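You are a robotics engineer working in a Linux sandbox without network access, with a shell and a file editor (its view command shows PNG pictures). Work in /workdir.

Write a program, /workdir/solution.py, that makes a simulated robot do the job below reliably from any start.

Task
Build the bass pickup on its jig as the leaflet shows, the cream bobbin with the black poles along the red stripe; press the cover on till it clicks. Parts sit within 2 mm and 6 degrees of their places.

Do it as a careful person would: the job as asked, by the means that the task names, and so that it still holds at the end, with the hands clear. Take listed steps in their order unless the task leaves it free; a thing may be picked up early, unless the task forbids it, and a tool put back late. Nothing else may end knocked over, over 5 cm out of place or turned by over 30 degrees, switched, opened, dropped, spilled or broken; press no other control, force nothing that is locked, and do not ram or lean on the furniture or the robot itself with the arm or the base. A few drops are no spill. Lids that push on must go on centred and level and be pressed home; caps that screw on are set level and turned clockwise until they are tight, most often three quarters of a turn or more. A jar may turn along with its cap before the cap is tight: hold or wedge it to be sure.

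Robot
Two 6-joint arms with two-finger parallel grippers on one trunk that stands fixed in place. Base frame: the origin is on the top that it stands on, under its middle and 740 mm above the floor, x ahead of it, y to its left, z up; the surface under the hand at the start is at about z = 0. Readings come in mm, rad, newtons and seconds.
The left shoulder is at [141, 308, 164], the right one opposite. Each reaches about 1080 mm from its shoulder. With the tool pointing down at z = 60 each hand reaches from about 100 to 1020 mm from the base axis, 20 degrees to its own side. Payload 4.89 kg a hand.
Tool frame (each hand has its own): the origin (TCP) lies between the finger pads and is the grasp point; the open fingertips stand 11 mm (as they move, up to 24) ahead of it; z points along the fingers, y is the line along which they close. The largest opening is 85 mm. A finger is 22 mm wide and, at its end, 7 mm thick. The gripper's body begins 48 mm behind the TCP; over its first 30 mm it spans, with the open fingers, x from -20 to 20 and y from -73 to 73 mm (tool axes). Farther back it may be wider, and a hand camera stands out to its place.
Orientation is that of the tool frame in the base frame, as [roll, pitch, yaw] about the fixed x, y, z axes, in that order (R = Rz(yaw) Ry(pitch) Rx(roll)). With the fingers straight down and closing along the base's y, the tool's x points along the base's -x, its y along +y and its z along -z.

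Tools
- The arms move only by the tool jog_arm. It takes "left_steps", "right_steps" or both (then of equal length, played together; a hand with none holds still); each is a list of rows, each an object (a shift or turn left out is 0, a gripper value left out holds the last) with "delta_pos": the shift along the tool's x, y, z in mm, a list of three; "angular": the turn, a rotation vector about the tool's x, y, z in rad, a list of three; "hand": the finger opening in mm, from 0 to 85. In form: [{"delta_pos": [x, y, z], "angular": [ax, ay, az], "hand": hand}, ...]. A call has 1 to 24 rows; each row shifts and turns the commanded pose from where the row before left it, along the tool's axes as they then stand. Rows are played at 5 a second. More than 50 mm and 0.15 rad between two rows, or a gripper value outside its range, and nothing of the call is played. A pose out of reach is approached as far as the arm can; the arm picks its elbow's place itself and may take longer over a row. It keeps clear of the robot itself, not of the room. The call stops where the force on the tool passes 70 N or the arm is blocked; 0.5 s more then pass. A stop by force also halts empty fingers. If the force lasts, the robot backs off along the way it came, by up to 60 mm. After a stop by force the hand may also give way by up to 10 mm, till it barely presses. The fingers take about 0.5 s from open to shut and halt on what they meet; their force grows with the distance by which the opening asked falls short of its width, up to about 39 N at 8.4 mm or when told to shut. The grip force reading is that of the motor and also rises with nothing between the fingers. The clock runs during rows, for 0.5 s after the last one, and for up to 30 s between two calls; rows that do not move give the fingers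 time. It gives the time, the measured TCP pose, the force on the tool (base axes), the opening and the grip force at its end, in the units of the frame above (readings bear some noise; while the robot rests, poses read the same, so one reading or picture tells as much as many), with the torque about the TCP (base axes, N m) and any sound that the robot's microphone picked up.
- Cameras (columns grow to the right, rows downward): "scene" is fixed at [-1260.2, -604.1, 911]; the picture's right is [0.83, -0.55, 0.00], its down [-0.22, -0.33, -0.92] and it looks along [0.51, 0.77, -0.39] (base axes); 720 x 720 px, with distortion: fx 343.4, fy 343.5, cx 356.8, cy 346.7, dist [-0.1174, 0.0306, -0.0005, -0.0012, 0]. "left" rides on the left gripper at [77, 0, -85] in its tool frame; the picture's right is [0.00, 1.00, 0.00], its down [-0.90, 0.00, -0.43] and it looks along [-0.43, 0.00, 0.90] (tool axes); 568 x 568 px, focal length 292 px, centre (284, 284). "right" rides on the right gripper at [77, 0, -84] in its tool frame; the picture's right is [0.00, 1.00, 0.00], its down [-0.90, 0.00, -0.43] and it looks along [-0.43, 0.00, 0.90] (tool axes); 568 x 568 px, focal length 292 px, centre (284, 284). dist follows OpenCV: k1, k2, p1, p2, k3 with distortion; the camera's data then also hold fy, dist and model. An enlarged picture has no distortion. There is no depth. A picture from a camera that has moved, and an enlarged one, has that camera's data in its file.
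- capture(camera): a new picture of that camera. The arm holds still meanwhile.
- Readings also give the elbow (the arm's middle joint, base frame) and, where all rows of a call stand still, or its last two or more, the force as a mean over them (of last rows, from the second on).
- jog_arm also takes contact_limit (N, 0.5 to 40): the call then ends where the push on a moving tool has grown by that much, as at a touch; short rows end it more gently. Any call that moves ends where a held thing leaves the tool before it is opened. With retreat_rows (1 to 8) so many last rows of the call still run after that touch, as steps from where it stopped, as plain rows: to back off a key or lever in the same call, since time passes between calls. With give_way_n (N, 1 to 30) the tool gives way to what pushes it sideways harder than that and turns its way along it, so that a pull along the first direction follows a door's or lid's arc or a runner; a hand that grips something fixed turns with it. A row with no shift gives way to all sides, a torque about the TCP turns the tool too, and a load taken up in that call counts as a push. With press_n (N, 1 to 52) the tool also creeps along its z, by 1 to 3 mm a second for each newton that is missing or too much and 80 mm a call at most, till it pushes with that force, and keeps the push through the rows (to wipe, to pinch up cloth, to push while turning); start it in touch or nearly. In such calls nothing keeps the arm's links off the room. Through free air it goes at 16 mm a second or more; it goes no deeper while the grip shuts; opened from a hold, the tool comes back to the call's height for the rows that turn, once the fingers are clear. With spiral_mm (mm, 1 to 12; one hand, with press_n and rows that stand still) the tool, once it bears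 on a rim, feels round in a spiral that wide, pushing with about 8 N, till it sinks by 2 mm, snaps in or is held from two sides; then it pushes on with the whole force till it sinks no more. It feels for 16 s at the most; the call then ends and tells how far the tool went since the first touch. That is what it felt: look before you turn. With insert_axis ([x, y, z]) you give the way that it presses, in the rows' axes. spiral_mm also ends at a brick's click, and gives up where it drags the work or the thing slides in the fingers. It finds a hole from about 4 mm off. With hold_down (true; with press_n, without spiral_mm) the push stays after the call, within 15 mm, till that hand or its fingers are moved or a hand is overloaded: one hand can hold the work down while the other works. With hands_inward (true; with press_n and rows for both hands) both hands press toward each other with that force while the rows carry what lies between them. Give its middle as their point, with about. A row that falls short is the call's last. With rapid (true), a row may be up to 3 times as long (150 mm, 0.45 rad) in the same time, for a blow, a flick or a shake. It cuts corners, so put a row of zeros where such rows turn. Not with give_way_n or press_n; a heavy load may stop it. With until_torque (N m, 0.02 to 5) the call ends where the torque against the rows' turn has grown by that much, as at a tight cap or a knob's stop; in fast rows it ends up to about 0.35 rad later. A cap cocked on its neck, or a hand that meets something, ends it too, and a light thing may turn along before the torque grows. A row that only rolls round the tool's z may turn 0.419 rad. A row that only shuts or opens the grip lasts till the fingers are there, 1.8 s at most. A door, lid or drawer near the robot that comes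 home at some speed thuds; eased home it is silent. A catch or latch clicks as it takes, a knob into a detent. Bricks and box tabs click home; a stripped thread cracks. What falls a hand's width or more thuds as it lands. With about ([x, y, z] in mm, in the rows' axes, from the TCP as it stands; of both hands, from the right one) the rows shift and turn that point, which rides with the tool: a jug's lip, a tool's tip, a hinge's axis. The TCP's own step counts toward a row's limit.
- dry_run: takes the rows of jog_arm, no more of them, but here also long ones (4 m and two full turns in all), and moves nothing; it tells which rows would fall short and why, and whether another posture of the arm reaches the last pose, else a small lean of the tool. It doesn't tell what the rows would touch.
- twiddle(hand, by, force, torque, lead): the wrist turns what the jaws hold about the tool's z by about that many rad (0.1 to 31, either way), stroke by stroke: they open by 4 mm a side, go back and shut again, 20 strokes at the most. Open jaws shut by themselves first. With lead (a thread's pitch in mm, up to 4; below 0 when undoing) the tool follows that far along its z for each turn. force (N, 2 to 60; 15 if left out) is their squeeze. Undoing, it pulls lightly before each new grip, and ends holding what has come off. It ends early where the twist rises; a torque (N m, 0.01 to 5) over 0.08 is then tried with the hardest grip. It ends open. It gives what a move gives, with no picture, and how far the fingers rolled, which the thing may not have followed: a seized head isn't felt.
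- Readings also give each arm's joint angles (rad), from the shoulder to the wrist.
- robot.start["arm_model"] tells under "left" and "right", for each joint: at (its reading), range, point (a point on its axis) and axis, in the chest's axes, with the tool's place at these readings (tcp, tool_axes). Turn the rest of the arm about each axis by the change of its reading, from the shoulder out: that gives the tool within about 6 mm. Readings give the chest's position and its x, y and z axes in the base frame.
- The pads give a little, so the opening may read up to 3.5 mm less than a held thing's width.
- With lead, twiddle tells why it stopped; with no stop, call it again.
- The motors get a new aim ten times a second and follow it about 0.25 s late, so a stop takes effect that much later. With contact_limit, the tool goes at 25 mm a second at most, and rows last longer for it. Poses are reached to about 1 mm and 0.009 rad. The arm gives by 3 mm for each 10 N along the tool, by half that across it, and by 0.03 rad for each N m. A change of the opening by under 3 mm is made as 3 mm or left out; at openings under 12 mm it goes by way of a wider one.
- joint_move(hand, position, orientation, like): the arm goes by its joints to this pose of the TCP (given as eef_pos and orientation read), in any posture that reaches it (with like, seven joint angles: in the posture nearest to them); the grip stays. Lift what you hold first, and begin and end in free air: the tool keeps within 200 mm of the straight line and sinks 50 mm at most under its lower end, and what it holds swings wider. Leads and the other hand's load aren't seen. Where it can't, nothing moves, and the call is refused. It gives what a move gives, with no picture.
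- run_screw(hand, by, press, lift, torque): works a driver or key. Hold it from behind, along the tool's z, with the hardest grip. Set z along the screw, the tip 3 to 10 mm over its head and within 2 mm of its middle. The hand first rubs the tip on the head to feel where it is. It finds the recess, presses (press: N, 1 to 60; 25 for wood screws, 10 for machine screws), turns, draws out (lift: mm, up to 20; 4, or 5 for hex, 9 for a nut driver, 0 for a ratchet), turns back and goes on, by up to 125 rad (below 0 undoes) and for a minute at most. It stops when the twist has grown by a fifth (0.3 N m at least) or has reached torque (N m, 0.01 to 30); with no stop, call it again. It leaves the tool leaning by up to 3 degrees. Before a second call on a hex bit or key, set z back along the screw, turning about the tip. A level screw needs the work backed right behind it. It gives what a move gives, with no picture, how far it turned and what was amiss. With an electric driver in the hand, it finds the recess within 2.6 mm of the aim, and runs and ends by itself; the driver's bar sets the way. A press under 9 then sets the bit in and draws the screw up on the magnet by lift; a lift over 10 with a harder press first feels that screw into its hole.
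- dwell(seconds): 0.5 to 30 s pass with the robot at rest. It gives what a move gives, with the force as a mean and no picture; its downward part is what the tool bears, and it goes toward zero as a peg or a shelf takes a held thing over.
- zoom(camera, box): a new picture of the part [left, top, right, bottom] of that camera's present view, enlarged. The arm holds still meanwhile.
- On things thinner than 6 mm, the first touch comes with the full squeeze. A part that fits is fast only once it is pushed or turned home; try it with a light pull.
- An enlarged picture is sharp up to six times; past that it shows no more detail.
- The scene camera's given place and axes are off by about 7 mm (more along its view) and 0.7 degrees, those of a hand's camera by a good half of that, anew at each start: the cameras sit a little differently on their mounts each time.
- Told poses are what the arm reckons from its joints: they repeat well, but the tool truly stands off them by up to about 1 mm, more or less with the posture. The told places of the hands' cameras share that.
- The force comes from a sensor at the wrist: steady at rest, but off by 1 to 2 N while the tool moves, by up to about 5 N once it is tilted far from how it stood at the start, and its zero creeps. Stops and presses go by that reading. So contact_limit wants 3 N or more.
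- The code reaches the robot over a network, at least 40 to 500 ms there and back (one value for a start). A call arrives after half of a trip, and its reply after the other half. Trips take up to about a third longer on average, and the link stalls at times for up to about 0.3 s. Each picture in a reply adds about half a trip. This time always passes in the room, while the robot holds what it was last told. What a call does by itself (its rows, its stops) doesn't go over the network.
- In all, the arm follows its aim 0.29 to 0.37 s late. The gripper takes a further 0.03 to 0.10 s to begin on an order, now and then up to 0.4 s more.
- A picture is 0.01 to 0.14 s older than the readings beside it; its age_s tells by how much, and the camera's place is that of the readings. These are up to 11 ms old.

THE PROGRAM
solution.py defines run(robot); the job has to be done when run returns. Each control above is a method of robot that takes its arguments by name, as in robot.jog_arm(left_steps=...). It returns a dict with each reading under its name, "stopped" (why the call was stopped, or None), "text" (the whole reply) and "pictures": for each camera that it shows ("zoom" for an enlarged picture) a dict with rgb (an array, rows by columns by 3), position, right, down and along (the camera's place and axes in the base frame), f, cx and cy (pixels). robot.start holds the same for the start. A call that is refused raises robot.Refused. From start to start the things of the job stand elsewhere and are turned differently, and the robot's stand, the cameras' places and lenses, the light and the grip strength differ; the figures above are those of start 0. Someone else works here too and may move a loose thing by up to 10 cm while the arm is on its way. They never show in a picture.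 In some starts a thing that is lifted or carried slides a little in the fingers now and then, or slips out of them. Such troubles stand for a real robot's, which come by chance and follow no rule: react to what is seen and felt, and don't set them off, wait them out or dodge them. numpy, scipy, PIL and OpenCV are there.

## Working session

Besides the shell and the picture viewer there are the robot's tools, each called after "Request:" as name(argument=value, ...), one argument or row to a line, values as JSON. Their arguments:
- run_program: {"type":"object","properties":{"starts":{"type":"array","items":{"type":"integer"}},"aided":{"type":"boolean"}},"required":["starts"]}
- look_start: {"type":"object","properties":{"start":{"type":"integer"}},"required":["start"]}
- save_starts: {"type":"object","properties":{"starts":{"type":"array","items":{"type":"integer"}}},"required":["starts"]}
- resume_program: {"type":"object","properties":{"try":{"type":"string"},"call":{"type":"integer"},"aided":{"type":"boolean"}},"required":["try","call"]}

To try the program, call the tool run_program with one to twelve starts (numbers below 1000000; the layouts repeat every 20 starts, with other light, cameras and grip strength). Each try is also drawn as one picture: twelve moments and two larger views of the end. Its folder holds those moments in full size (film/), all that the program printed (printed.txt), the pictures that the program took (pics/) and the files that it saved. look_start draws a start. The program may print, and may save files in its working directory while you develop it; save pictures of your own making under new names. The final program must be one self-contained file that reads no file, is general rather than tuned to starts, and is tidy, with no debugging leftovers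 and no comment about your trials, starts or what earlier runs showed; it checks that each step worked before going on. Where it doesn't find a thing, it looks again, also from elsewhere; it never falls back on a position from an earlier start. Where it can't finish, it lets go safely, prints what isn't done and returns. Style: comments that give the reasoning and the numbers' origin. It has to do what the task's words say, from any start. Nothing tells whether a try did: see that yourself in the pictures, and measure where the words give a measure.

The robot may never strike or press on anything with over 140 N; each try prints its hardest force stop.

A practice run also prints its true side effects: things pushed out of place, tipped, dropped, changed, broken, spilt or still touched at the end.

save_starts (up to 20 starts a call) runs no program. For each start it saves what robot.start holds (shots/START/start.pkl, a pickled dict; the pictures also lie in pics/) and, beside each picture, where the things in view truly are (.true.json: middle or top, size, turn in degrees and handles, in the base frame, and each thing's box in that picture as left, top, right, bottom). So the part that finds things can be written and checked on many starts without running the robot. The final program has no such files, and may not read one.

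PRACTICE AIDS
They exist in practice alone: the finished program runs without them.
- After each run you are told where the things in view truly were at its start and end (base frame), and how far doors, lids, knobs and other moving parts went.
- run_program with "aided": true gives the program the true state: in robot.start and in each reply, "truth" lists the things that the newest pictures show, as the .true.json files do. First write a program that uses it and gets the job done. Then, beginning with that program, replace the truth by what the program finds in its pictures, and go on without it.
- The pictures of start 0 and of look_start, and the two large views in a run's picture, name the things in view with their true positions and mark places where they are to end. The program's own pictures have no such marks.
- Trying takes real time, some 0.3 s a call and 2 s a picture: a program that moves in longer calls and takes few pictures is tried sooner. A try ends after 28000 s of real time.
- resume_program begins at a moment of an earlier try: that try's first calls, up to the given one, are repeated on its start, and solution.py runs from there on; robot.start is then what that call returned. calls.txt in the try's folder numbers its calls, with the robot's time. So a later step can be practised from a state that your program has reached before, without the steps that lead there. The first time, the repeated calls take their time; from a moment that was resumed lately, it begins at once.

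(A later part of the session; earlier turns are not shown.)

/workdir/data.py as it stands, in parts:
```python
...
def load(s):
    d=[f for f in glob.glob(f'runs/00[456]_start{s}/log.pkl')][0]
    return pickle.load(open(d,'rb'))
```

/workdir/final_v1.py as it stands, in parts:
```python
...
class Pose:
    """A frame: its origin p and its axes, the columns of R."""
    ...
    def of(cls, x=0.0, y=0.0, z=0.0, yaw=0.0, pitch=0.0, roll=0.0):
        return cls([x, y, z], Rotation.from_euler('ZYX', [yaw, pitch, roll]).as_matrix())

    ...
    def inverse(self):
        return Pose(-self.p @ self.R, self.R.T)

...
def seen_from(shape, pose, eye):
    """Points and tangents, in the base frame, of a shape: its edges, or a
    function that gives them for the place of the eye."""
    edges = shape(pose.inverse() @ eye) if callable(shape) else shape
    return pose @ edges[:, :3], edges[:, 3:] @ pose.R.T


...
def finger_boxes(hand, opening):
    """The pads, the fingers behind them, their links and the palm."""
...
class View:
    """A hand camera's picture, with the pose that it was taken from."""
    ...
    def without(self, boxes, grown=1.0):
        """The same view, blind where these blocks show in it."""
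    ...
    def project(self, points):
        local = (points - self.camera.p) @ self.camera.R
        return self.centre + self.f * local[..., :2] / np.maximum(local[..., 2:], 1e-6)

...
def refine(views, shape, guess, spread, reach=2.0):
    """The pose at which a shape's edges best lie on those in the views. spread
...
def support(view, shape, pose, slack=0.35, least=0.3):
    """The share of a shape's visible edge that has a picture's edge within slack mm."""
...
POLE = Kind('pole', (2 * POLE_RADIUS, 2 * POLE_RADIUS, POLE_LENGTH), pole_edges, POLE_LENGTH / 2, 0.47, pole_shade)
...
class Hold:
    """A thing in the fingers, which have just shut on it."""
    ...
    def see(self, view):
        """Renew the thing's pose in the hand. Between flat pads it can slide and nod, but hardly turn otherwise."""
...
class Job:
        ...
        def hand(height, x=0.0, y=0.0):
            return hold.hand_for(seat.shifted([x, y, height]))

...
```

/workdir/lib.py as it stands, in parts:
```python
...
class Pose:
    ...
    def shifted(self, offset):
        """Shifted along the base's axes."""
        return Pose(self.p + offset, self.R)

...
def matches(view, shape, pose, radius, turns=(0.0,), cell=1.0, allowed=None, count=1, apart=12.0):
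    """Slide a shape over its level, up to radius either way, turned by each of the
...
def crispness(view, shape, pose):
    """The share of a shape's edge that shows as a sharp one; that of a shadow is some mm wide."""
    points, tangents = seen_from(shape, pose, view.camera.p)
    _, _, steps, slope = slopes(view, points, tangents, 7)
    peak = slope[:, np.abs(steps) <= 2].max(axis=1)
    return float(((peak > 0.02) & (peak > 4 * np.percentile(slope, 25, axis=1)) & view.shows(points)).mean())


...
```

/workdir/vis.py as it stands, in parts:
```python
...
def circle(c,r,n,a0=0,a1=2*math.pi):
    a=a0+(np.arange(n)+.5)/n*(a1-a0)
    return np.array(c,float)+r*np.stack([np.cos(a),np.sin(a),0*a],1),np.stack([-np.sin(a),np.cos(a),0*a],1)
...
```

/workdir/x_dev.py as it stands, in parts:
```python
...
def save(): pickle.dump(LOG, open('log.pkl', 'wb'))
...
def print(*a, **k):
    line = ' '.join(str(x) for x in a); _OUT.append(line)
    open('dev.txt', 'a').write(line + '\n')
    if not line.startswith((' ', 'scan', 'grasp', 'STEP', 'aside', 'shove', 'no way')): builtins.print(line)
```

```bash
cd /workdir && cat > t60.py <<'E'
# gather every look at a held pole from the logged runs
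import glob,re,pickle,numpy as np
rows=[]
for d in sorted(glob.glob('runs/0[23]*/')):
    try: L=pickle.load(open(d+'log.pkl','rb')); T=open(d+'dev.txt').read().split('\n')
    except Exception as e: continue
    if L[-1]['tag']!='info': continue
    cal=L[-1]['cal']; step=None; pic=None; g=0
    for l in T:
        if l.startswith('STEP'): step=l.split()[1:4]
        if l.startswith('   at grasp'): g+=1
        m=re.match(r'\s+pic (\d+)',l)
        if m: pic=int(m.group(1))
        m=re.match(r'\s+held ([\d.]+) \[(.*?)\] was \[(.*?)\]',l)
        if m and step and step[2]=='pole':
            p=L[pic]
            rows.append(dict(run=d,step=int(step[0]),grasp=g,pic=pic,score=float(m.group(1)),six=np.array(m.group(2).split(),float),was=np.array(m.group(3).split(),float),p=p,cal=cal[p['hand']]))
pickle.dump(rows,open('heldpoles.pkl','wb'))
print(len(rows))
s=np.array([r['score'] for r in rows]); n=np.array([r['six'][4]-r['was'][2] for r in rows])
print('score pct',np.percentile(s,[0,1,2,5,10,50]))
print('nod change pct',np.percentile(abs(n),[50,90,95,99,100]))
for r in rows:
    if r['score']<0.8 or abs(r['six'][4]-r['was'][2])>2.0 or abs(r['six'][0]-r['was'][0])>1.2:
        t=[t for t in (r['p']['truth'] or []) if 'pole' in t['name'] and t['centre'][2]>50]
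        print(r['run'],r['step'],r['pic'],r['score'],r['six'][[0,2,4]],r['was'],[(x['tilt']) for x in t], np.degrees(r['p']['ori'][1]).round(1))
E
python3 t60.py
```

```text
959
score pct [0.74   0.81   0.8316 0.88   0.94   1.    ]
nod change pct [ 0.24    0.61    1.013   3.7882 16.06  ]
runs/020_start51/ 9 108 0.82 [ -0.88 -26.28   2.52] [ -0.49 -26.31  -0.04] [0] -0.2
runs/023_start56/ 9 137 0.88 [ -0.75 -26.28   2.42] [ -0.28 -26.33  -0.4 ] [0] -0.2
runs/023_start58/ 9 111 0.87 [  0.32 -25.67   3.24] [  0.85 -25.71   0.04] [1] 0.1
runs/024_start69/ 10 102 0.84 [ -0.25 -26.76   2.6 ] [  0.23 -26.79  -0.31] [1] -0.2
runs/027_start83/ 9 114 0.91 [ -0.24 -26.2    2.76] [  0.14 -26.23  -0.06] [179] -0.3
runs/028_start100/ 7 187 0.78 [  1.37 -29.53  -0.56] [  2.23 -29.47  -0.86] [18] -1.0
runs/028_start100/ 7 189 0.75 [  1.58 -29.53  -0.85] [  1.37 -29.53  -0.56] [19] -0.6
runs/028_start100/ 7 191 0.74 [  1.87 -29.54  -2.86] [  1.58 -29.53  -0.85] [19] -0.9
runs/028_start100/ 7 283 1.0 [-2.000e-02 -2.657e+01  5.710e+00] [  0.24 -26.59   0.2 ] [175] 0.4
runs/028_start100/ 7 285 0.88 [ -4.16 -31.86  21.56] [  4.37 -32.91   5.71] [163] 5.3
runs/028_start100/ 7 287 0.78 [-10.87 -31.85  15.99] [ -4.16 -31.86  21.56] [179] 21.4
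runs/028_start100/ 7 378 0.85 [  4.49 -33.54   4.89] [  5.32 -33.57   0.12] [169, 5] 0.5
runs/028_start100/ 7 380 0.94 [  4.79 -33.54   9.61] [  4.49 -33.54   4.89] [180, 0] 4.9
runs/028_start100/ 7 398 0.88 [  0.59 -26.03  -2.1 ] [  0.08 -26.08   0.49] [175, 0] 0.5
runs/028_start100/ 7 400 0.8 [  5.46 -32.61   1.81] [  5.22 -32.67  -2.1 ] [171, 6] -1.9
runs/028_start100/ 7 402 0.89 [  2.63 -34.91  17.87] [  5.46 -32.61   1.81] [167, 7] 2.0
runs/028_start100/ 7 404 0.86 [  3.87 -35.27  19.59] [  2.63 -34.91  17.87] [151, 2] 17.9
runs/029_start109/ 4 75 0.94 [  2.72 -30.1   -1.84] [  2.39 -30.15   0.74] [0] 0.3
runs/029_start109/ 4 77 0.97 [  2.29 -30.02   0.56] [  2.72 -30.1   -1.84] [2] -1.8
runs/029_start109/ 4 107 0.77 [  2.13 -30.49   0.5 ] [  2.21 -30.58   0.39] [1] 0.6
runs/029_start109/ 4 109 0.91 [  1.91 -30.45   7.52] [  2.13 -30.49   0.5 ] [0] 0.2
runs/029_start109/ 4 111 0.94 [  2.25 -30.55   5.14] [  1.91 -30.45   7.52] [8] 7.6
runs/029_start109/ 4 183 0.94 [  2.54 -30.15  -2.38] [  2.06 -30.18   0.64] [1] 0.6
runs/029_start109/ 4 197 0.79 [  2.49 -29.91   0.72] [  2.62 -29.97   0.6 ] [1] 0.6
runs/029_start109/ 4 199 0.79 [  2.51 -29.82   0.56] [  2.49 -29.91   0.72] [1] 0.9
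runs/029_start109/ 4 201 0.91 [  2.87 -29.76  -1.53] [  2.51 -29.82   0.56] [1] 0.5
runs/029_start109/ 4 203 0.97 [  2.45 -29.66   0.64] [  2.87 -29.76  -1.53] [2] -1.5
runs/029_start109/ 4 205 0.88 [  2.71 -29.6   -1.48] [  2.45 -29.66   0.64] [1] 0.7
runs/029_start109/ 4 231 0.88 [  2.56 -30.27   5.87] [  2.5  -30.17  -0.28] [1] -0.4
runs/029_start109/ 4 255 0.88 [  2.18 -29.82  -1.48] [  1.89 -29.87   0.65] [1] 0.8
runs/029_start109/ 4 269 0.76 [  2.54 -30.07   0.7 ] [  2.57 -30.18   0.95] [1] 1.1
runs/029_start109/ 4 285 0.91 [  2.17 -30.18   8.52] [  2.49 -30.17  -0.3 ] [1] -0.1
runs/029_start109/ 4 289 0.91 [  4.44 -32.95   6.77] [  1.7  -30.02  10.47] [11] 10.5
```

```bash
cd /workdir && cat > t61.py <<'E'
# replay the held-pole fit on the pictures of the troubled try
import pickle,json,numpy as np,cv2,sys
from PIL import Image
import final_v1 as S
from final_v1 import *
np.set_printoptions(precision=2,suppress=True,linewidth=170)
def six(p): return np.r_[p.p, np.degrees(Rotation.from_matrix(p.R).as_euler('ZYX'))]
cal=pickle.load(open('runs/037_start222/log.pkl','rb'))[-1]['cal']['right']
mount=Pose(*cal['mount'])
def view(n):
    j=json.load(open('runs/036_start222/pics/%03d_zoom.json'%n)); j['rgb']=np.array(Image.open('runs/036_start222/pics/%03d_zoom.png'%n).convert('RGB'))
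    j['position']=np.array(j['position'])
    v=View(j,cal['correction']); v.hand=v.told@mount.inverse()
    return v.without(finger_boxes(v.hand,9.2))
def draw(v,poses):
    im=(255*(v.rgb/255)**0.7).astype(np.uint8).copy(); im[v.open==0]//=2
    for pose,c in zip(poses,[(0,255,0),(255,0,0),(0,128,255)]):
        for q in v.project(seen_from(pole_edges,pose,v.camera.p)[0]): cv2.circle(im,tuple(np.rint(q).astype(int)),1,c,-1)
    c=v.project(poses[0].p).astype(int); return cv2.resize(im[c[1]-130:c[1]+130,c[0]-90:c[0]+90],None,fx=2,fy=2)
if __name__=='__main__':
    ims=[]
    for x0 in (-0.3,0,0.3,0.8):
        h=Hold.__new__(Hold); h.thing=type('T',(),dict(kind=POLE)); h.inside=Pose.of(x0,0,-26.4)
        for n in [297,300,309,319,331,343,353]:
            v=view(n); b=v.hand@h.inside
            p=refine([v],pole_edges,b,[2,1,.2,.005,.04,.01],reach=1.5)
            ok=h.see(v); print(x0,n,'first %.2f'%support(v,pole_edges,p),six(v.hand.inverse()@p)[[0,2,4]],'end %.2f'%support(v,pole_edges,v.hand@h.inside),six(h.inside)[[0,2,4]])
            if x0==0: ims.append(draw(v,[b,v.hand@h.inside]))
    Image.fromarray(np.hstack(ims[:5])).save('m1.png')
E
python3 t61.py
```

```text
-0.3 297 first 0.59 [ -0.26 -26.36   4.17] end 0.80 [ -7.48 -26.45 -12.04]
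-0.3 300 first 0.81 [ -8.43 -26.63  -9.6 ] end 0.81 [ -8.43 -26.63  -9.6 ]
-0.3 309 first 0.79 [ -9.05 -26.74  -4.87] end 0.79 [ -9.05 -26.74  -4.87]
-0.3 319 first 0.73 [ -9.94 -26.79   0.87] end 0.73 [ -9.94 -26.79   0.87]
-0.3 331 first 0.66 [-10.33 -26.74   7.44] end 0.66 [-10.33 -26.74   7.44]
-0.3 343 first 0.58 [-10.49 -26.7    9.32] end 0.76 [-10.47 -29.29  15.73]
-0.3 353 first 0.52 [-11.22 -29.09  16.29] end 0.74 [-12.19 -28.88  22.08]
0 297 first 0.56 [ -0.27 -26.36   4.07] end 0.76 [ -0.18 -26.37   5.56]
0 300 first 0.94 [ -0.64 -26.34   0.3 ] end 0.94 [ -0.64 -26.34   0.3 ]
0 309 first 1.00 [ -0.6  -26.34   0.04] end 1.00 [ -0.6  -26.34   0.04]
0 319 first 0.94 [ -0.56 -26.29  -0.14] end 0.94 [ -0.56 -26.29  -0.14]
0 331 first 0.97 [ -0.61 -26.28  -0.2 ] end 0.97 [ -0.61 -26.28  -0.2 ]
0 343 first 0.97 [ -0.62 -26.28  -0.08] end 0.97 [ -0.62 -26.28  -0.08]
0 353 first 0.97 [ -0.63 -26.27  -0.23] end 0.97 [ -0.63 -26.27  -0.23]
0.3 297 first 0.62 [ -0.26 -26.36   4.15] end 0.82 [ -7.49 -26.5  -11.9 ]
0.3 300 first 0.86 [ -8.41 -26.67  -9.69] end 0.86 [ -8.41 -26.67  -9.69]
0.3 309 first 0.82 [ -8.99 -26.76  -4.82] end 0.82 [ -8.99 -26.76  -4.82]
0.3 319 first 0.73 [ -9.94 -26.81   0.6 ] end 0.73 [ -9.94 -26.81   0.6 ]
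0.3 331 first 0.68 [-10.32 -26.75   7.42] end 0.68 [-10.32 -26.75   7.42]
0.3 343 first 0.58 [-10.46 -26.71   9.28] end 0.76 [-10.54 -29.4   13.4 ]
0.3 353 first 0.45 [-10.96 -29.32  14.11] end 0.72 [-12.25 -29.    20.2 ]
0.8 297 first 0.59 [ -0.26 -26.36   4.1 ] end 0.75 [ -0.19 -26.34   5.54]
0.8 300 first 0.94 [ -0.66 -26.32   0.28] end 0.94 [ -0.66 -26.32   0.28]
0.8 309 first 1.00 [ -0.62 -26.31   0.04] end 1.00 [ -0.62 -26.31   0.04]
0.8 319 first 0.94 [ -0.57 -26.27  -0.14] end 0.94 [ -0.57 -26.27  -0.14]
0.8 331 first 0.97 [ -0.63 -26.26  -0.19] end 0.97 [ -0.63 -26.26  -0.19]
0.8 343 first 0.97 [ -0.64 -26.25  -0.11] end 0.97 [ -0.64 -26.25  -0.11]
0.8 353 first 0.97 [ -0.64 -26.25  -0.21] end 0.97 [ -0.64 -26.25  -0.21]
```

View /workdir/m1.png

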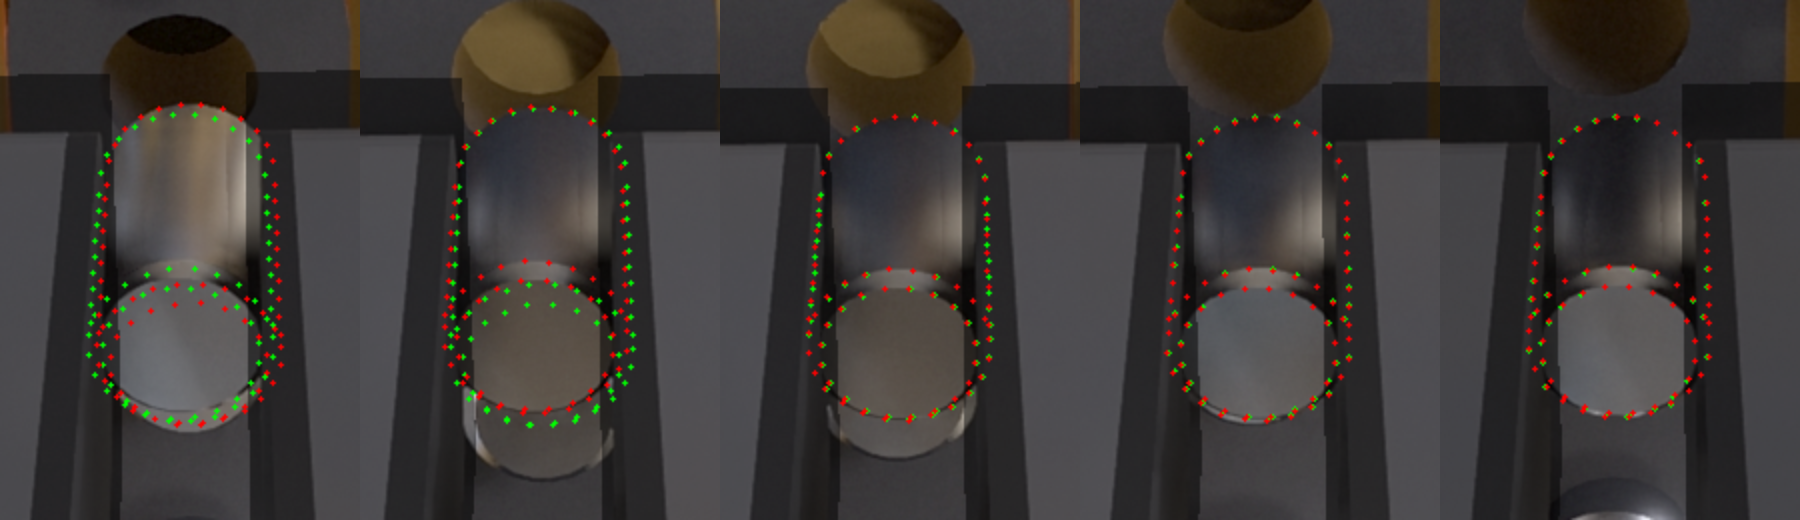

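```bash
cd /workdir && cat > t62.py <<'E'
import pickle,numpy as np,cv2,itertools,sys
from multiprocessing import Pool
from t61 import *
import t61
R=pickle.load(open('heldpoles.pkl','rb'))
def vw(r):
    p=dict(r['p']); p['rgb']=cv2.imdecode(p['rgb'],1); v=View(p,r['cal']['correction']); v.hand=v.told@Pose(*r['cal']['mount']).inverse()
    return v.without(finger_boxes(v.hand,p['opening']))
def see2(self,view):
    edges,before=pole_edges,view.hand@self.inside
    def fitted(guess,sink=0.2,nod=0.04,reach=1.5):
        pose=refine([view],edges,guess,[2,1,sink,0.005,nod,0.01],reach)
        return support(view,edges,pose),pose
    def better(held,others):
        other=max(others,key=lambda f:f[0]); return other if other[0]>held[0]+MARGIN else held
    score,pose=fitted(before)
    near=max((fitted(view.hand@self.gripped.shifted([x,0,0]),nod=0.01,reach=0.6) for x in (-1,-0.5,0,0.5,1)),key=lambda f:f[0])
    if near[0]>score+MARGIN: score,pose=near
    if score<0.8:
        slid=[view.hand@Pose(self.inside.p-[0,0,drop],Pose.of(pitch=nod).R@self.inside.R) for drop in (0,2.5) for nod in np.arange(-3,4)*0.08]
        rough=sorted((matches(view,edges,g,8,cell=0.5)[0] for g in slid),key=lambda f:-f[0])
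        other=max((fitted(g) for _,g in rough[:3]),key=lambda f:f[0])
        score,pose=other if other[0]>score+0.08 else (score,pose)
    if score>0.5: self.inside=view.hand.inverse()@pose
    return score>0.5
MARGIN=float(sys.argv[1]) if len(sys.argv)>1 else 0.0
def one(group):
    out=[]; vs=[vw(r) for r in group]; x,z,n=group[0]['was']
    for dx in (-0.5,0,0.5):
        res=[]
        for f in (Hold.see,see2):
            h=Hold.__new__(Hold); h.thing=type('T',(),dict(kind=POLE)); h.inside=Pose.of(x+dx,0,z,pitch=np.radians(n)); h.gripped=h.inside
            for v in vs[:2]: f(h,v)
            foot=h.inside@[0,0,-8.5]
            res.append([support(v,pole_edges,v.hand@h.inside),foot[0],np.degrees(np.arcsin(h.inside.R[0,2]))-n])
        out.append(res)
    return out
if __name__=='__main__':
    G=[list(g) for k,g in itertools.groupby(R,key=lambda r:(r['run'],r['grasp']))]
    G=[g for g in G if len(g)>=2 and not any(k in g[0]['run'] for k in ('028_start100','029_start109'))]
    with Pool() as P: O=np.array(P.map(one,G))
    print(len(G))
    for k,name in enumerate(('old','new')):
        o=O[:,:,k]; print(name,'score',np.percentile(o[...,0],[0,1,5,50]),'|nod|',np.percentile(abs(o[...,2]),[50,90,99,100]),'foot spread',np.percentile(np.ptp(o[...,1],axis=1),[50,90,99,100]))
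    for g,o in zip(G,O):
        if abs(o[:,1,2]).max()>2 or np.ptp(o[:,1,1])>0.3 or abs(o[1,0,1]-o[1,1,1])>0.4: print(g[0]['run'],g[0]['pic'],g[0]['step'],'old',o[:,0].ravel(),'new',o[:,1].ravel())
    for x0 in (-0.3,0,0.3,0.8):
        h=Hold.__new__(Hold); h.thing=type('T',(),dict(kind=POLE)); h.inside=h.gripped=Pose.of(x0,0,-26.4)
        for n in [297,300]:
            v=view(n); see2(h,v); print(x0,n,'%.2f'%support(v,pole_edges,v.hand@h.inside),six(h.inside)[[0,2,4]])
E
nproc; time OMP_NUM_THREADS=1 OPENBLAS_NUM_THREADS=1 python3 t62.py 0.0
```

```text
2
412
old score [0.84 0.9  0.94 1.  ] |nod| [0.23 0.6  2.22 3.32] foot spread [0.01 0.01 0.12 0.7 ]
new score [0.91 0.94 0.97 1.  ] |nod| [0.23 0.56 1.04 1.78] foot spread [0.01 0.02 0.39 2.09]
runs/020_start51/ 106 9 old [ 0.89 -1.23  2.57  0.92 -1.35  2.95  0.89 -1.24  2.6 ] new [ 0.95 -0.49  0.15  0.95 -0.49  0.15  0.95 -0.49  0.15]
runs/021_start48/ 96 9 old [ 1.   -0.32  1.31  1.   -0.32  1.34  0.97 -0.32  1.33] new [ 1.   -0.32  1.31  1.   -0.32  1.34  1.    0.08 -0.03]
runs/023_start49/ 92 9 old [0.97 0.16 0.02 0.97 0.16 0.03 0.97 0.17 0.01] new [ 1.   -1.92  1.65  1.   -1.92  1.65  0.97  0.17  0.01]
runs/023_start56/ 121 7 old [ 0.94 -0.14  0.02  0.97 -0.14  0.03  0.94 -0.14  0.04] new [ 0.97 -2.15  1.78  0.97 -0.14  0.03  0.97 -0.16  0.01]
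runs/023_start56/ 135 9 old [ 0.97 -0.38  0.24  0.88 -1.08  2.45  0.97 -0.37  0.24] new [ 0.97 -0.38  0.24  0.97 -1.82  0.49  0.97 -0.37  0.24]
runs/023_start58/ 109 9 old [ 0.84 -0.17  3.32  0.87 -0.16  3.3   0.87 -0.16  3.3 ] new [1.   0.83 0.11 1.   0.83 0.11 1.   0.83 0.11]
runs/024_start69/ 100 10 old [ 0.84 -0.59  2.63  0.84 -0.65  2.82  0.84 -0.56  2.57] new [ 0.97  0.29 -0.15  0.97  0.29 -0.15  0.97  0.29 -0.15]
runs/027_start83/ 112 9 old [ 0.91 -0.63  2.52  0.91 -0.66  2.62  0.88 -0.65  2.6 ] new [ 0.94 -0.04  0.41  0.94 -0.04  0.41  0.94 -0.04  0.41]
runs/027_start90/ 95 8 old [0.97 0.52 0.3  0.97 0.53 0.3  0.97 0.53 0.31] new [ 0.97  0.52  0.3   0.97  0.53  0.3   0.97  1.99 -0.04]
-0.3 297 0.97 [ -0.68 -26.41   0.46]
-0.3 300 0.97 [ -0.68 -26.43   0.29]
0 297 0.97 [ -0.62 -26.39   0.27]
0 300 0.94 [ -0.61 -26.39   0.27]
0.3 297 0.97 [ -0.61 -26.39   0.26]
0.3 300 0.94 [ -0.61 -26.4    0.29]
0.8 297 0.97 [ -0.61 -26.39   0.28]
0.8 300 0.94 [ -0.61 -26.4    0.27]
real	3m55.031s
user	7m37.410s
sys	0m3.400s
```

```bash
cd /workdir && python3 - <<'E'
s=open('t62.py').read()
a=s.index("    near=max("); b=s.index("    if score<0.8:")
s=s[:a]+"""    if score<0.93:
        gripped=view.hand@self.gripped
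        fits=[(score,pose)]+[fitted(gripped@Pose.of(x),nod=0.01,reach=0.6) for x in (0,-0.5,0.5,-1,1)]
        score,pose=max(fits,key=lambda f:f[0]-MARGIN*min(2,np.linalg.norm(f[1].p-gripped.p)))
"""+s[b:]
open('t62.py','w').write(s)
E
time OMP_NUM_THREADS=1 OPENBLAS_NUM_THREADS=1 python3 t62.py 0.04
```

```text
412
old score [0.84 0.9  0.94 1.  ] |nod| [0.23 0.6  2.22 3.32] foot spread [0.01 0.01 0.12 0.7 ]
new score [0.91 0.94 0.94 1.  ] |nod| [0.22 0.57 1.09 1.79] foot spread [0.01 0.02 0.19 0.26]
runs/020_start51/ 106 9 old [ 0.89 -1.23  2.57  0.92 -1.35  2.95  0.89 -1.24  2.6 ] new [ 0.95 -0.49  0.14  0.94 -0.39  0.17  0.94 -0.37  0.11]
runs/023_start56/ 135 9 old [ 0.97 -0.38  0.24  0.88 -1.08  2.45  0.97 -0.37  0.24] new [ 0.97 -0.38  0.24  0.97 -0.39  0.14  0.97 -0.37  0.24]
runs/023_start58/ 109 9 old [ 0.84 -0.17  3.32  0.87 -0.16  3.3   0.87 -0.16  3.3 ] new [1.   0.82 0.11 1.   0.82 0.15 1.   0.82 0.13]
runs/024_start69/ 100 10 old [ 0.84 -0.59  2.63  0.84 -0.65  2.82  0.84 -0.56  2.57] new [ 1.    0.27 -0.11  0.97  0.28 -0.12  0.94  0.27 -0.12]
runs/027_start83/ 112 9 old [ 0.91 -0.63  2.52  0.91 -0.66  2.62  0.88 -0.65  2.6 ] new [ 0.94 -0.05  0.42  0.94 -0.03  0.34  0.94 -0.03  0.33]
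-0.3 297 0.97 [ -0.61 -26.39   0.26]
-0.3 300 0.94 [ -0.6  -26.4    0.24]
0 297 0.97 [ -0.61 -26.39   0.24]
0 300 0.94 [ -0.6  -26.4    0.21]
0.3 297 0.97 [ -0.61 -26.39   0.26]
0.3 300 0.94 [ -0.61 -26.4    0.29]
0.8 297 0.97 [ -0.61 -26.39   0.28]
0.8 300 0.94 [ -0.61 -26.4    0.27]
real	1m2.204s
user	1m55.890s
sys	0m3.262s
```

```bash
cd /workdir && sed -n 1018,1095p final_v1.py; cat > t63.py <<'E'
from t62 import *
import t62; t62.MARGIN=0.04
ims=[]
for n in (390,393,403):
    v=view(n); print(n,'hand',six(v.hand))
    best=sorted(((support(v,pole_edges,p),p) for p in (refine([v],pole_edges,v.hand@Pose.of(x,0,z,pitch=a),[2,1,.2,.005,.02,.01],0.6) for x in np.arange(-2,9,0.7) for z in (-26.4,-30) for a in np.arange(-3,4)*0.07)),key=lambda f:-f[0])
    for s,p in best[:5]: print('   %.2f'%s,six(v.hand.inverse()@p)[[0,2,4]])
    ims.append(draw(v,[best[0][1]]))
for n in (380,382):
    ims.append(cv2.resize(np.array(Image.open('runs/036_start222/pics/%03d_zoom.png'%n).convert('RGB')),(520,520)))
Image.fromarray(np.hstack(ims)).save('m1.png')
E
python3 t63.py
```

```text
class Grasp:
    """A way to take a thing: the hand's pose in its frame, and how wide to open.
    The cost says how much less it is liked than the plainest one."""

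    def __init__(self, tips, width, gap, cost):
        self.hand = tips @ Pose.of(z=fingertip(width))
        self.width, self.opening, self.cost = width, width + 2 * gap, cost

    def fits(self, arm, hand, obstacles):
        """Whether the open hand has room to come down to this pose, and to shut there."""
        return (has_room(arm, [hand @ Pose.of(z=z) for z in (0, 25, HOVER)], self.opening, obstacles)
                and has_room(arm, [hand], self.width, obstacles))


STEEP = math.radians(65)    # at this pitch the gripper's body still clears the ground by 13 mm
TURNS = np.arange(16) * math.pi / 8
LEANS = (0, 0.26, -0.26, 0.44, -0.44, 0.6, -0.6)
ASIDES = (0, -6, 6, -8.5, 8.5)      # along the pads; with the last they clear a wall that a pole touches by 2 mm


def flat_grasps(kind, depth, gap):
    for along, deep, yaw in itertools.product(range(-32, 33, 8), {depth, SHALLOW}, (0, math.pi)):
        yield Grasp(Pose.of(along, 0, kind.top - deep, yaw), kind.size[1], gap, abs(along) / 4 + 3 * (depth - deep))


def standing_grasps(depth, gap):
    # Near the mast or its own foot the hand has to lean. The pole is then taken
    # near the pads' lower corner, which leaves as much of it free as upright.
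    for lean in LEANS:
        for yaw in TURNS:
            for deep in (depth, depth - 1.5):
                tips = Pose.of(z=POLE.top - deep + 1.5 * abs(lean), yaw=yaw, pitch=lean)
                for aside in [-6 * np.sign(lean)] if lean else ASIDES:
                    yield Grasp(tips @ Pose.of(x=aside), 2 * POLE_RADIUS, gap,
                                abs(aside) + (4 + 10 * abs(lean)) * (lean != 0) + 2 * (depth - deep))


def steep_grasps(pose, gap):
    """A lying pole is taken by one end in the pads' lower corner, with the hand nearly flat.
    A quarter turn later it stands, and its foot is 2.7 mm lower than the other corner."""
    for axis in (pose.R[:, 2], -pose.R[:, 2]):
        level = pose.inverse() @ Pose.of(*pose.p, math.atan2(axis[1], axis[0]))
        corner = level @ Pose.of(POLE.top - 5, 0, 1.1 - POLE_RADIUS, pitch=STEEP)
        yield Grasp(corner @ Pose.of(x=-11), 2 * POLE_RADIUS, gap, 0)


def lying_grasps(pose, gap):
    """From above: good for carrying it to where there is more room. Beside a wall the fingers have to close
    along that wall, however the pole lies; it then turns between them, or is held by two corners."""
    axis = pose.R[:, 2]
    for skew in TURNS:
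        level = pose.inverse() @ Pose.of(*pose.p, math.atan2(axis[1], axis[0]) + skew)
        across, along = abs(math.cos(skew)), abs(math.sin(skew))
        for lean in LEANS:
            # A leaning pad has its lower corner at the pole. Any pad may keep a little aside from a wall.
            way = np.sign(lean)
            for aside in (way, 2.3 * way) if lean else ASIDES:
                tips = level @ Pose.of(aside, 0, 1.2 - POLE_RADIUS, pitch=lean) @ Pose.of(x=-11 * way)
                yield Grasp(tips, 2 * POLE_RADIUS * across + POLE_LENGTH * along, gap,
                            15 + 4 * along + 6 * (across * along > 0.1) + 15 * abs(lean) + abs(aside) / 4)
        if across < 0.1:    # its flat ends can be held by their upper half, over the heads of seated poles
            yield Grasp(level @ Pose.of(z=0.4), POLE_LENGTH, gap, 24)


def grasps_of(thing, pose, depth):
    """All grasps worth trying on a thing at this pose."""
    for gap, tight in ((5.0, 0), (3.0, 2)):
        if thing.kind is not POLE:
            grasps = flat_grasps(thing.kind, depth, gap)
        elif pose.tilt < 0.8:
            grasps = standing_grasps(depth, gap)
        else:
            grasps = [*steep_grasps(pose, gap), *lying_grasps(pose, gap)]
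        for grasp in grasps:
            grasp.cost += tight
            yield grasp
390 hand [265.57  -6.73  92.11  89.7   -0.03   0.19]
   0.81 [ -0.12 -26.42   4.17]
   0.78 [  0.67 -26.31  -7.31]
   0.78 [  1.78 -26.31 -12.89]
   0.75 [  3.94 -29.93 -12.21]
   0.74 [  4.49 -29.98  -9.59]
393 hand [266.35  -6.08  84.04  89.67   5.71  -0.09]
   0.94 [  0.05 -26.55   5.39]
   0.88 [ -0.01 -26.45   5.53]
   0.88 [  1.54 -26.37 -10.66]
   0.88 [  1.24 -30.01  -4.05]
   0.87 [ -0.05 -26.41   3.61]
403 hand [265.85 -13.74  83.86  89.68   5.19  -0.09]
   0.84 [  1.8  -26.29 -12.4 ]
   0.84 [  2.09 -26.4  -13.81]
   0.81 [  7.52 -26.42  -2.58]
   0.79 [  6.31 -26.32  10.54]
   0.79 [  6.36 -26.4   10.91]
```

View /workdir/m1.png

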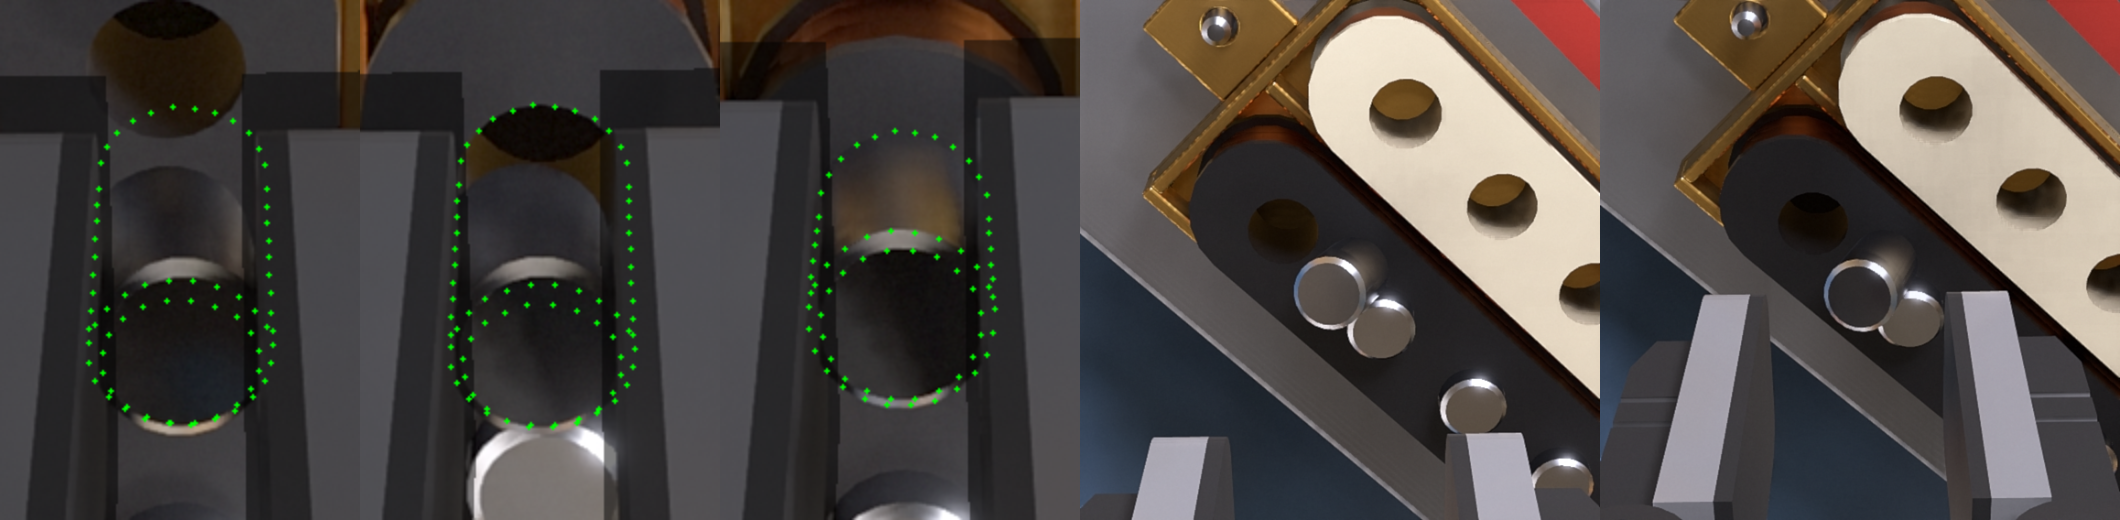

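```bash
cd /workdir && cat > t64.py <<'E'
from t62 import *
def wide(view,inside,top=5):
    def fitted(guess,sink=0.2,nod=0.04,reach=1.5):
        pose=refine([view],pole_edges,guess,[2,1,sink,0.005,nod,0.01],reach)
        return support(view,pole_edges,pose),pose
    slid=[view.hand@Pose(inside.p-[0,0,drop],Pose.of(pitch=nod).R@inside.R) for drop in (0,2.5) for nod in np.arange(-6,7)*0.08]
    rough=sorted((matches(view,pole_edges,g,8,cell=0.5)[0] for g in slid),key=lambda f:-f[0])
    out=[]
    for m,g in rough[:top]:
        s,p=fitted(g,reach=0.6); out.append((s,p)); print('    match %.2f support %.2f crisp %.2f'%(m,s,crispness(view,pole_edges,p)),six(view.hand.inverse()@p)[[0,2,4]])
    return max(out[:3],key=lambda f:f[0])[1]
ims=[]
for n in (390,393,403,297,353):
    v=view(n); print(n); ims.append(draw(v,[wide(v,Pose.of(0,0,-26.4))]))
for r in R:
    if '028_start100' in r['run'] and r['pic'] in (187,191,283,285,378,402) :
        t=[t['tilt'] for t in (r['p']['truth'] or []) if 'pole' in t['name'] and t['centre'][2]>50]
        v=vw(r); print(r['pic'],'true tilt',t,'hand pitch %.1f'%six(v.hand)[4]); ims.append(draw(v,[wide(v,Pose.of(r['was'][0],0,r['was'][1]))]))
ims+=[np.zeros_like(ims[0])]*(-len(ims)%6)
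Image.fromarray(np.vstack([np.hstack(ims[i:i+6]) for i in range(0,len(ims),6)])).resize((1800,866)).save('m1.png')
E
python3 t64.py
```

```text
390
    match 0.35 support 0.55 crisp 0.23 [ -5.1  -26.41  23.83]
    match 0.34 support 0.77 crisp 0.39 [ -4.42 -28.6   28.69]
    match 0.31 support 0.71 crisp 0.30 [ -5.96 -26.04  28.18]
    match 0.31 support 0.68 crisp 0.34 [ -6.32 -28.92  -3.08]
    match 0.31 support 0.70 crisp 0.17 [ -3.33 -28.97  23.49]
393
    match 0.41 support 0.56 crisp 0.34 [ -4.21 -26.74 -29.  ]
    match 0.39 support 0.56 crisp 0.30 [ -2.88 -29.15 -28.3 ]
    match 0.31 support 0.40 crisp 0.26 [ -6.98 -29.4   13.99]
    match 0.30 support 0.67 crisp 0.31 [ -7.42 -29.51  18.41]
    match 0.30 support 0.56 crisp 0.27 [ -8.31 -29.69   4.65]
403
    match 0.29 support 0.46 crisp 0.20 [ -3.83 -29.34 -21.63]
    match 0.28 support 0.44 crisp 0.20 [  6.54 -28.28 -27.13]
    match 0.27 support 0.70 crisp 0.33 [ -4.12 -26.72  25.49]
    match 0.27 support 0.68 crisp 0.32 [  3.31 -25.95 -27.57]
    match 0.26 support 0.35 crisp 0.11 [ -6.07 -26.96 -13.05]
297
    match 0.30 support 0.62 crisp 0.32 [  6.51 -28.89 -27.86]
    match 0.29 support 0.76 crisp 0.30 [ -6.05 -28.93 -11.36]
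    match 0.28 support 0.74 crisp 0.32 [  1.13 -28.88   4.87]
    match 0.28 support 0.70 crisp 0.29 [ -0.03 -26.36   7.23]
    match 0.28 support 0.50 crisp 0.27 [  3.93 -26.41 -27.77]
353
    match 0.30 support 0.86 crisp 0.11 [ -1.53 -28.65 -27.54]
    match 0.30 support 0.67 crisp 0.11 [ -3.78 -25.86 -27.7 ]
    match 0.28 support 0.47 crisp 0.29 [  6.81 -27.95 -17.66]
    match 0.27 support 0.47 crisp 0.21 [  6.95 -28.15 -14.8 ]
    match 0.26 support 0.65 crisp 0.08 [ -2.47 -28.42 -19.69]
187 true tilt [18] hand pitch 0.9
    match 0.36 support 0.65 crisp 0.25 [  8.67 -31.84 -28.1 ]
    match 0.35 support 0.59 crisp 0.36 [ -3.38 -29.64 -27.78]
    match 0.35 support 0.58 crisp 0.27 [ -4.67 -29.57 -23.81]
    match 0.34 support 0.64 crisp 0.23 [ -2.78 -32.09 -19.65]
    match 0.33 support 0.62 crisp 0.23 [ -4.86 -29.62 -17.46]
191 true tilt [19] hand pitch 0.9
    match 0.35 support 0.63 crisp 0.28 [ -2.9  -32.07 -24.11]
    match 0.34 support 0.69 crisp 0.22 [  8.63 -31.87 -28.3 ]
    match 0.33 support 0.59 crisp 0.31 [ -4.71 -29.51 -22.04]
    match 0.33 support 0.67 crisp 0.32 [ -3.61 -29.44 -27.47]
    match 0.32 support 0.51 crisp 0.26 [ -3.77 -32.04 -19.84]
283 true tilt [175] hand pitch -0.4
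    match 0.37 support 0.70 crisp 0.20 [ -7.44 -29.09  14.1 ]
    match 0.37 support 0.52 crisp 0.19 [ -7.39 -28.98  24.74]
    match 0.36 support 0.51 crisp 0.14 [ -7.95 -29.    18.81]
    match 0.35 support 0.69 crisp 0.17 [ -7.86 -29.04   8.26]
    match 0.34 support 0.64 crisp 0.28 [ -7.3  -28.99  30.59]
285 true tilt [163] hand pitch -5.3
    match 0.32 support 0.76 crisp 0.34 [ -2.94 -34.7   11.89]
    match 0.31 support 0.77 crisp 0.36 [ -2.79 -34.57  19.53]
    match 0.30 support 0.76 crisp 0.36 [ -2.45 -34.73  15.81]
    match 0.30 support 0.71 crisp 0.13 [ -3.76 -32.18   8.88]
    match 0.29 support 0.60 crisp 0.18 [ -3.26 -32.16  18.35]
378 true tilt [169, 5] hand pitch -0.5
    match 0.31 support 0.69 crisp 0.08 [ -0.7  -35.98  14.81]
    match 0.30 support 0.58 crisp 0.03 [ -1.1  -36.05   7.58]
    match 0.30 support 0.81 crisp 0.07 [ -2.07 -33.53   6.46]
    match 0.30 support 0.67 crisp 0.06 [ -2.04 -33.41  18.23]
    match 0.29 support 0.69 crisp 0.08 [ -0.41 -36.06  19.76]
402 true tilt [167, 7] hand pitch -2.0
    match 0.27 support 0.88 crisp 0.31 [  1.24 -32.3   23.39]
    match 0.25 support 0.91 crisp 0.31 [  1.34 -32.19  22.67]
    match 0.25 support 0.82 crisp 0.31 [  2.82 -34.94  25.06]
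    match 0.24 support 0.80 crisp 0.17 [  8.38 -32.63  -9.51]
    match 0.24 support 0.66 crisp 0.30 [  2.71 -34.83  29.37]
```

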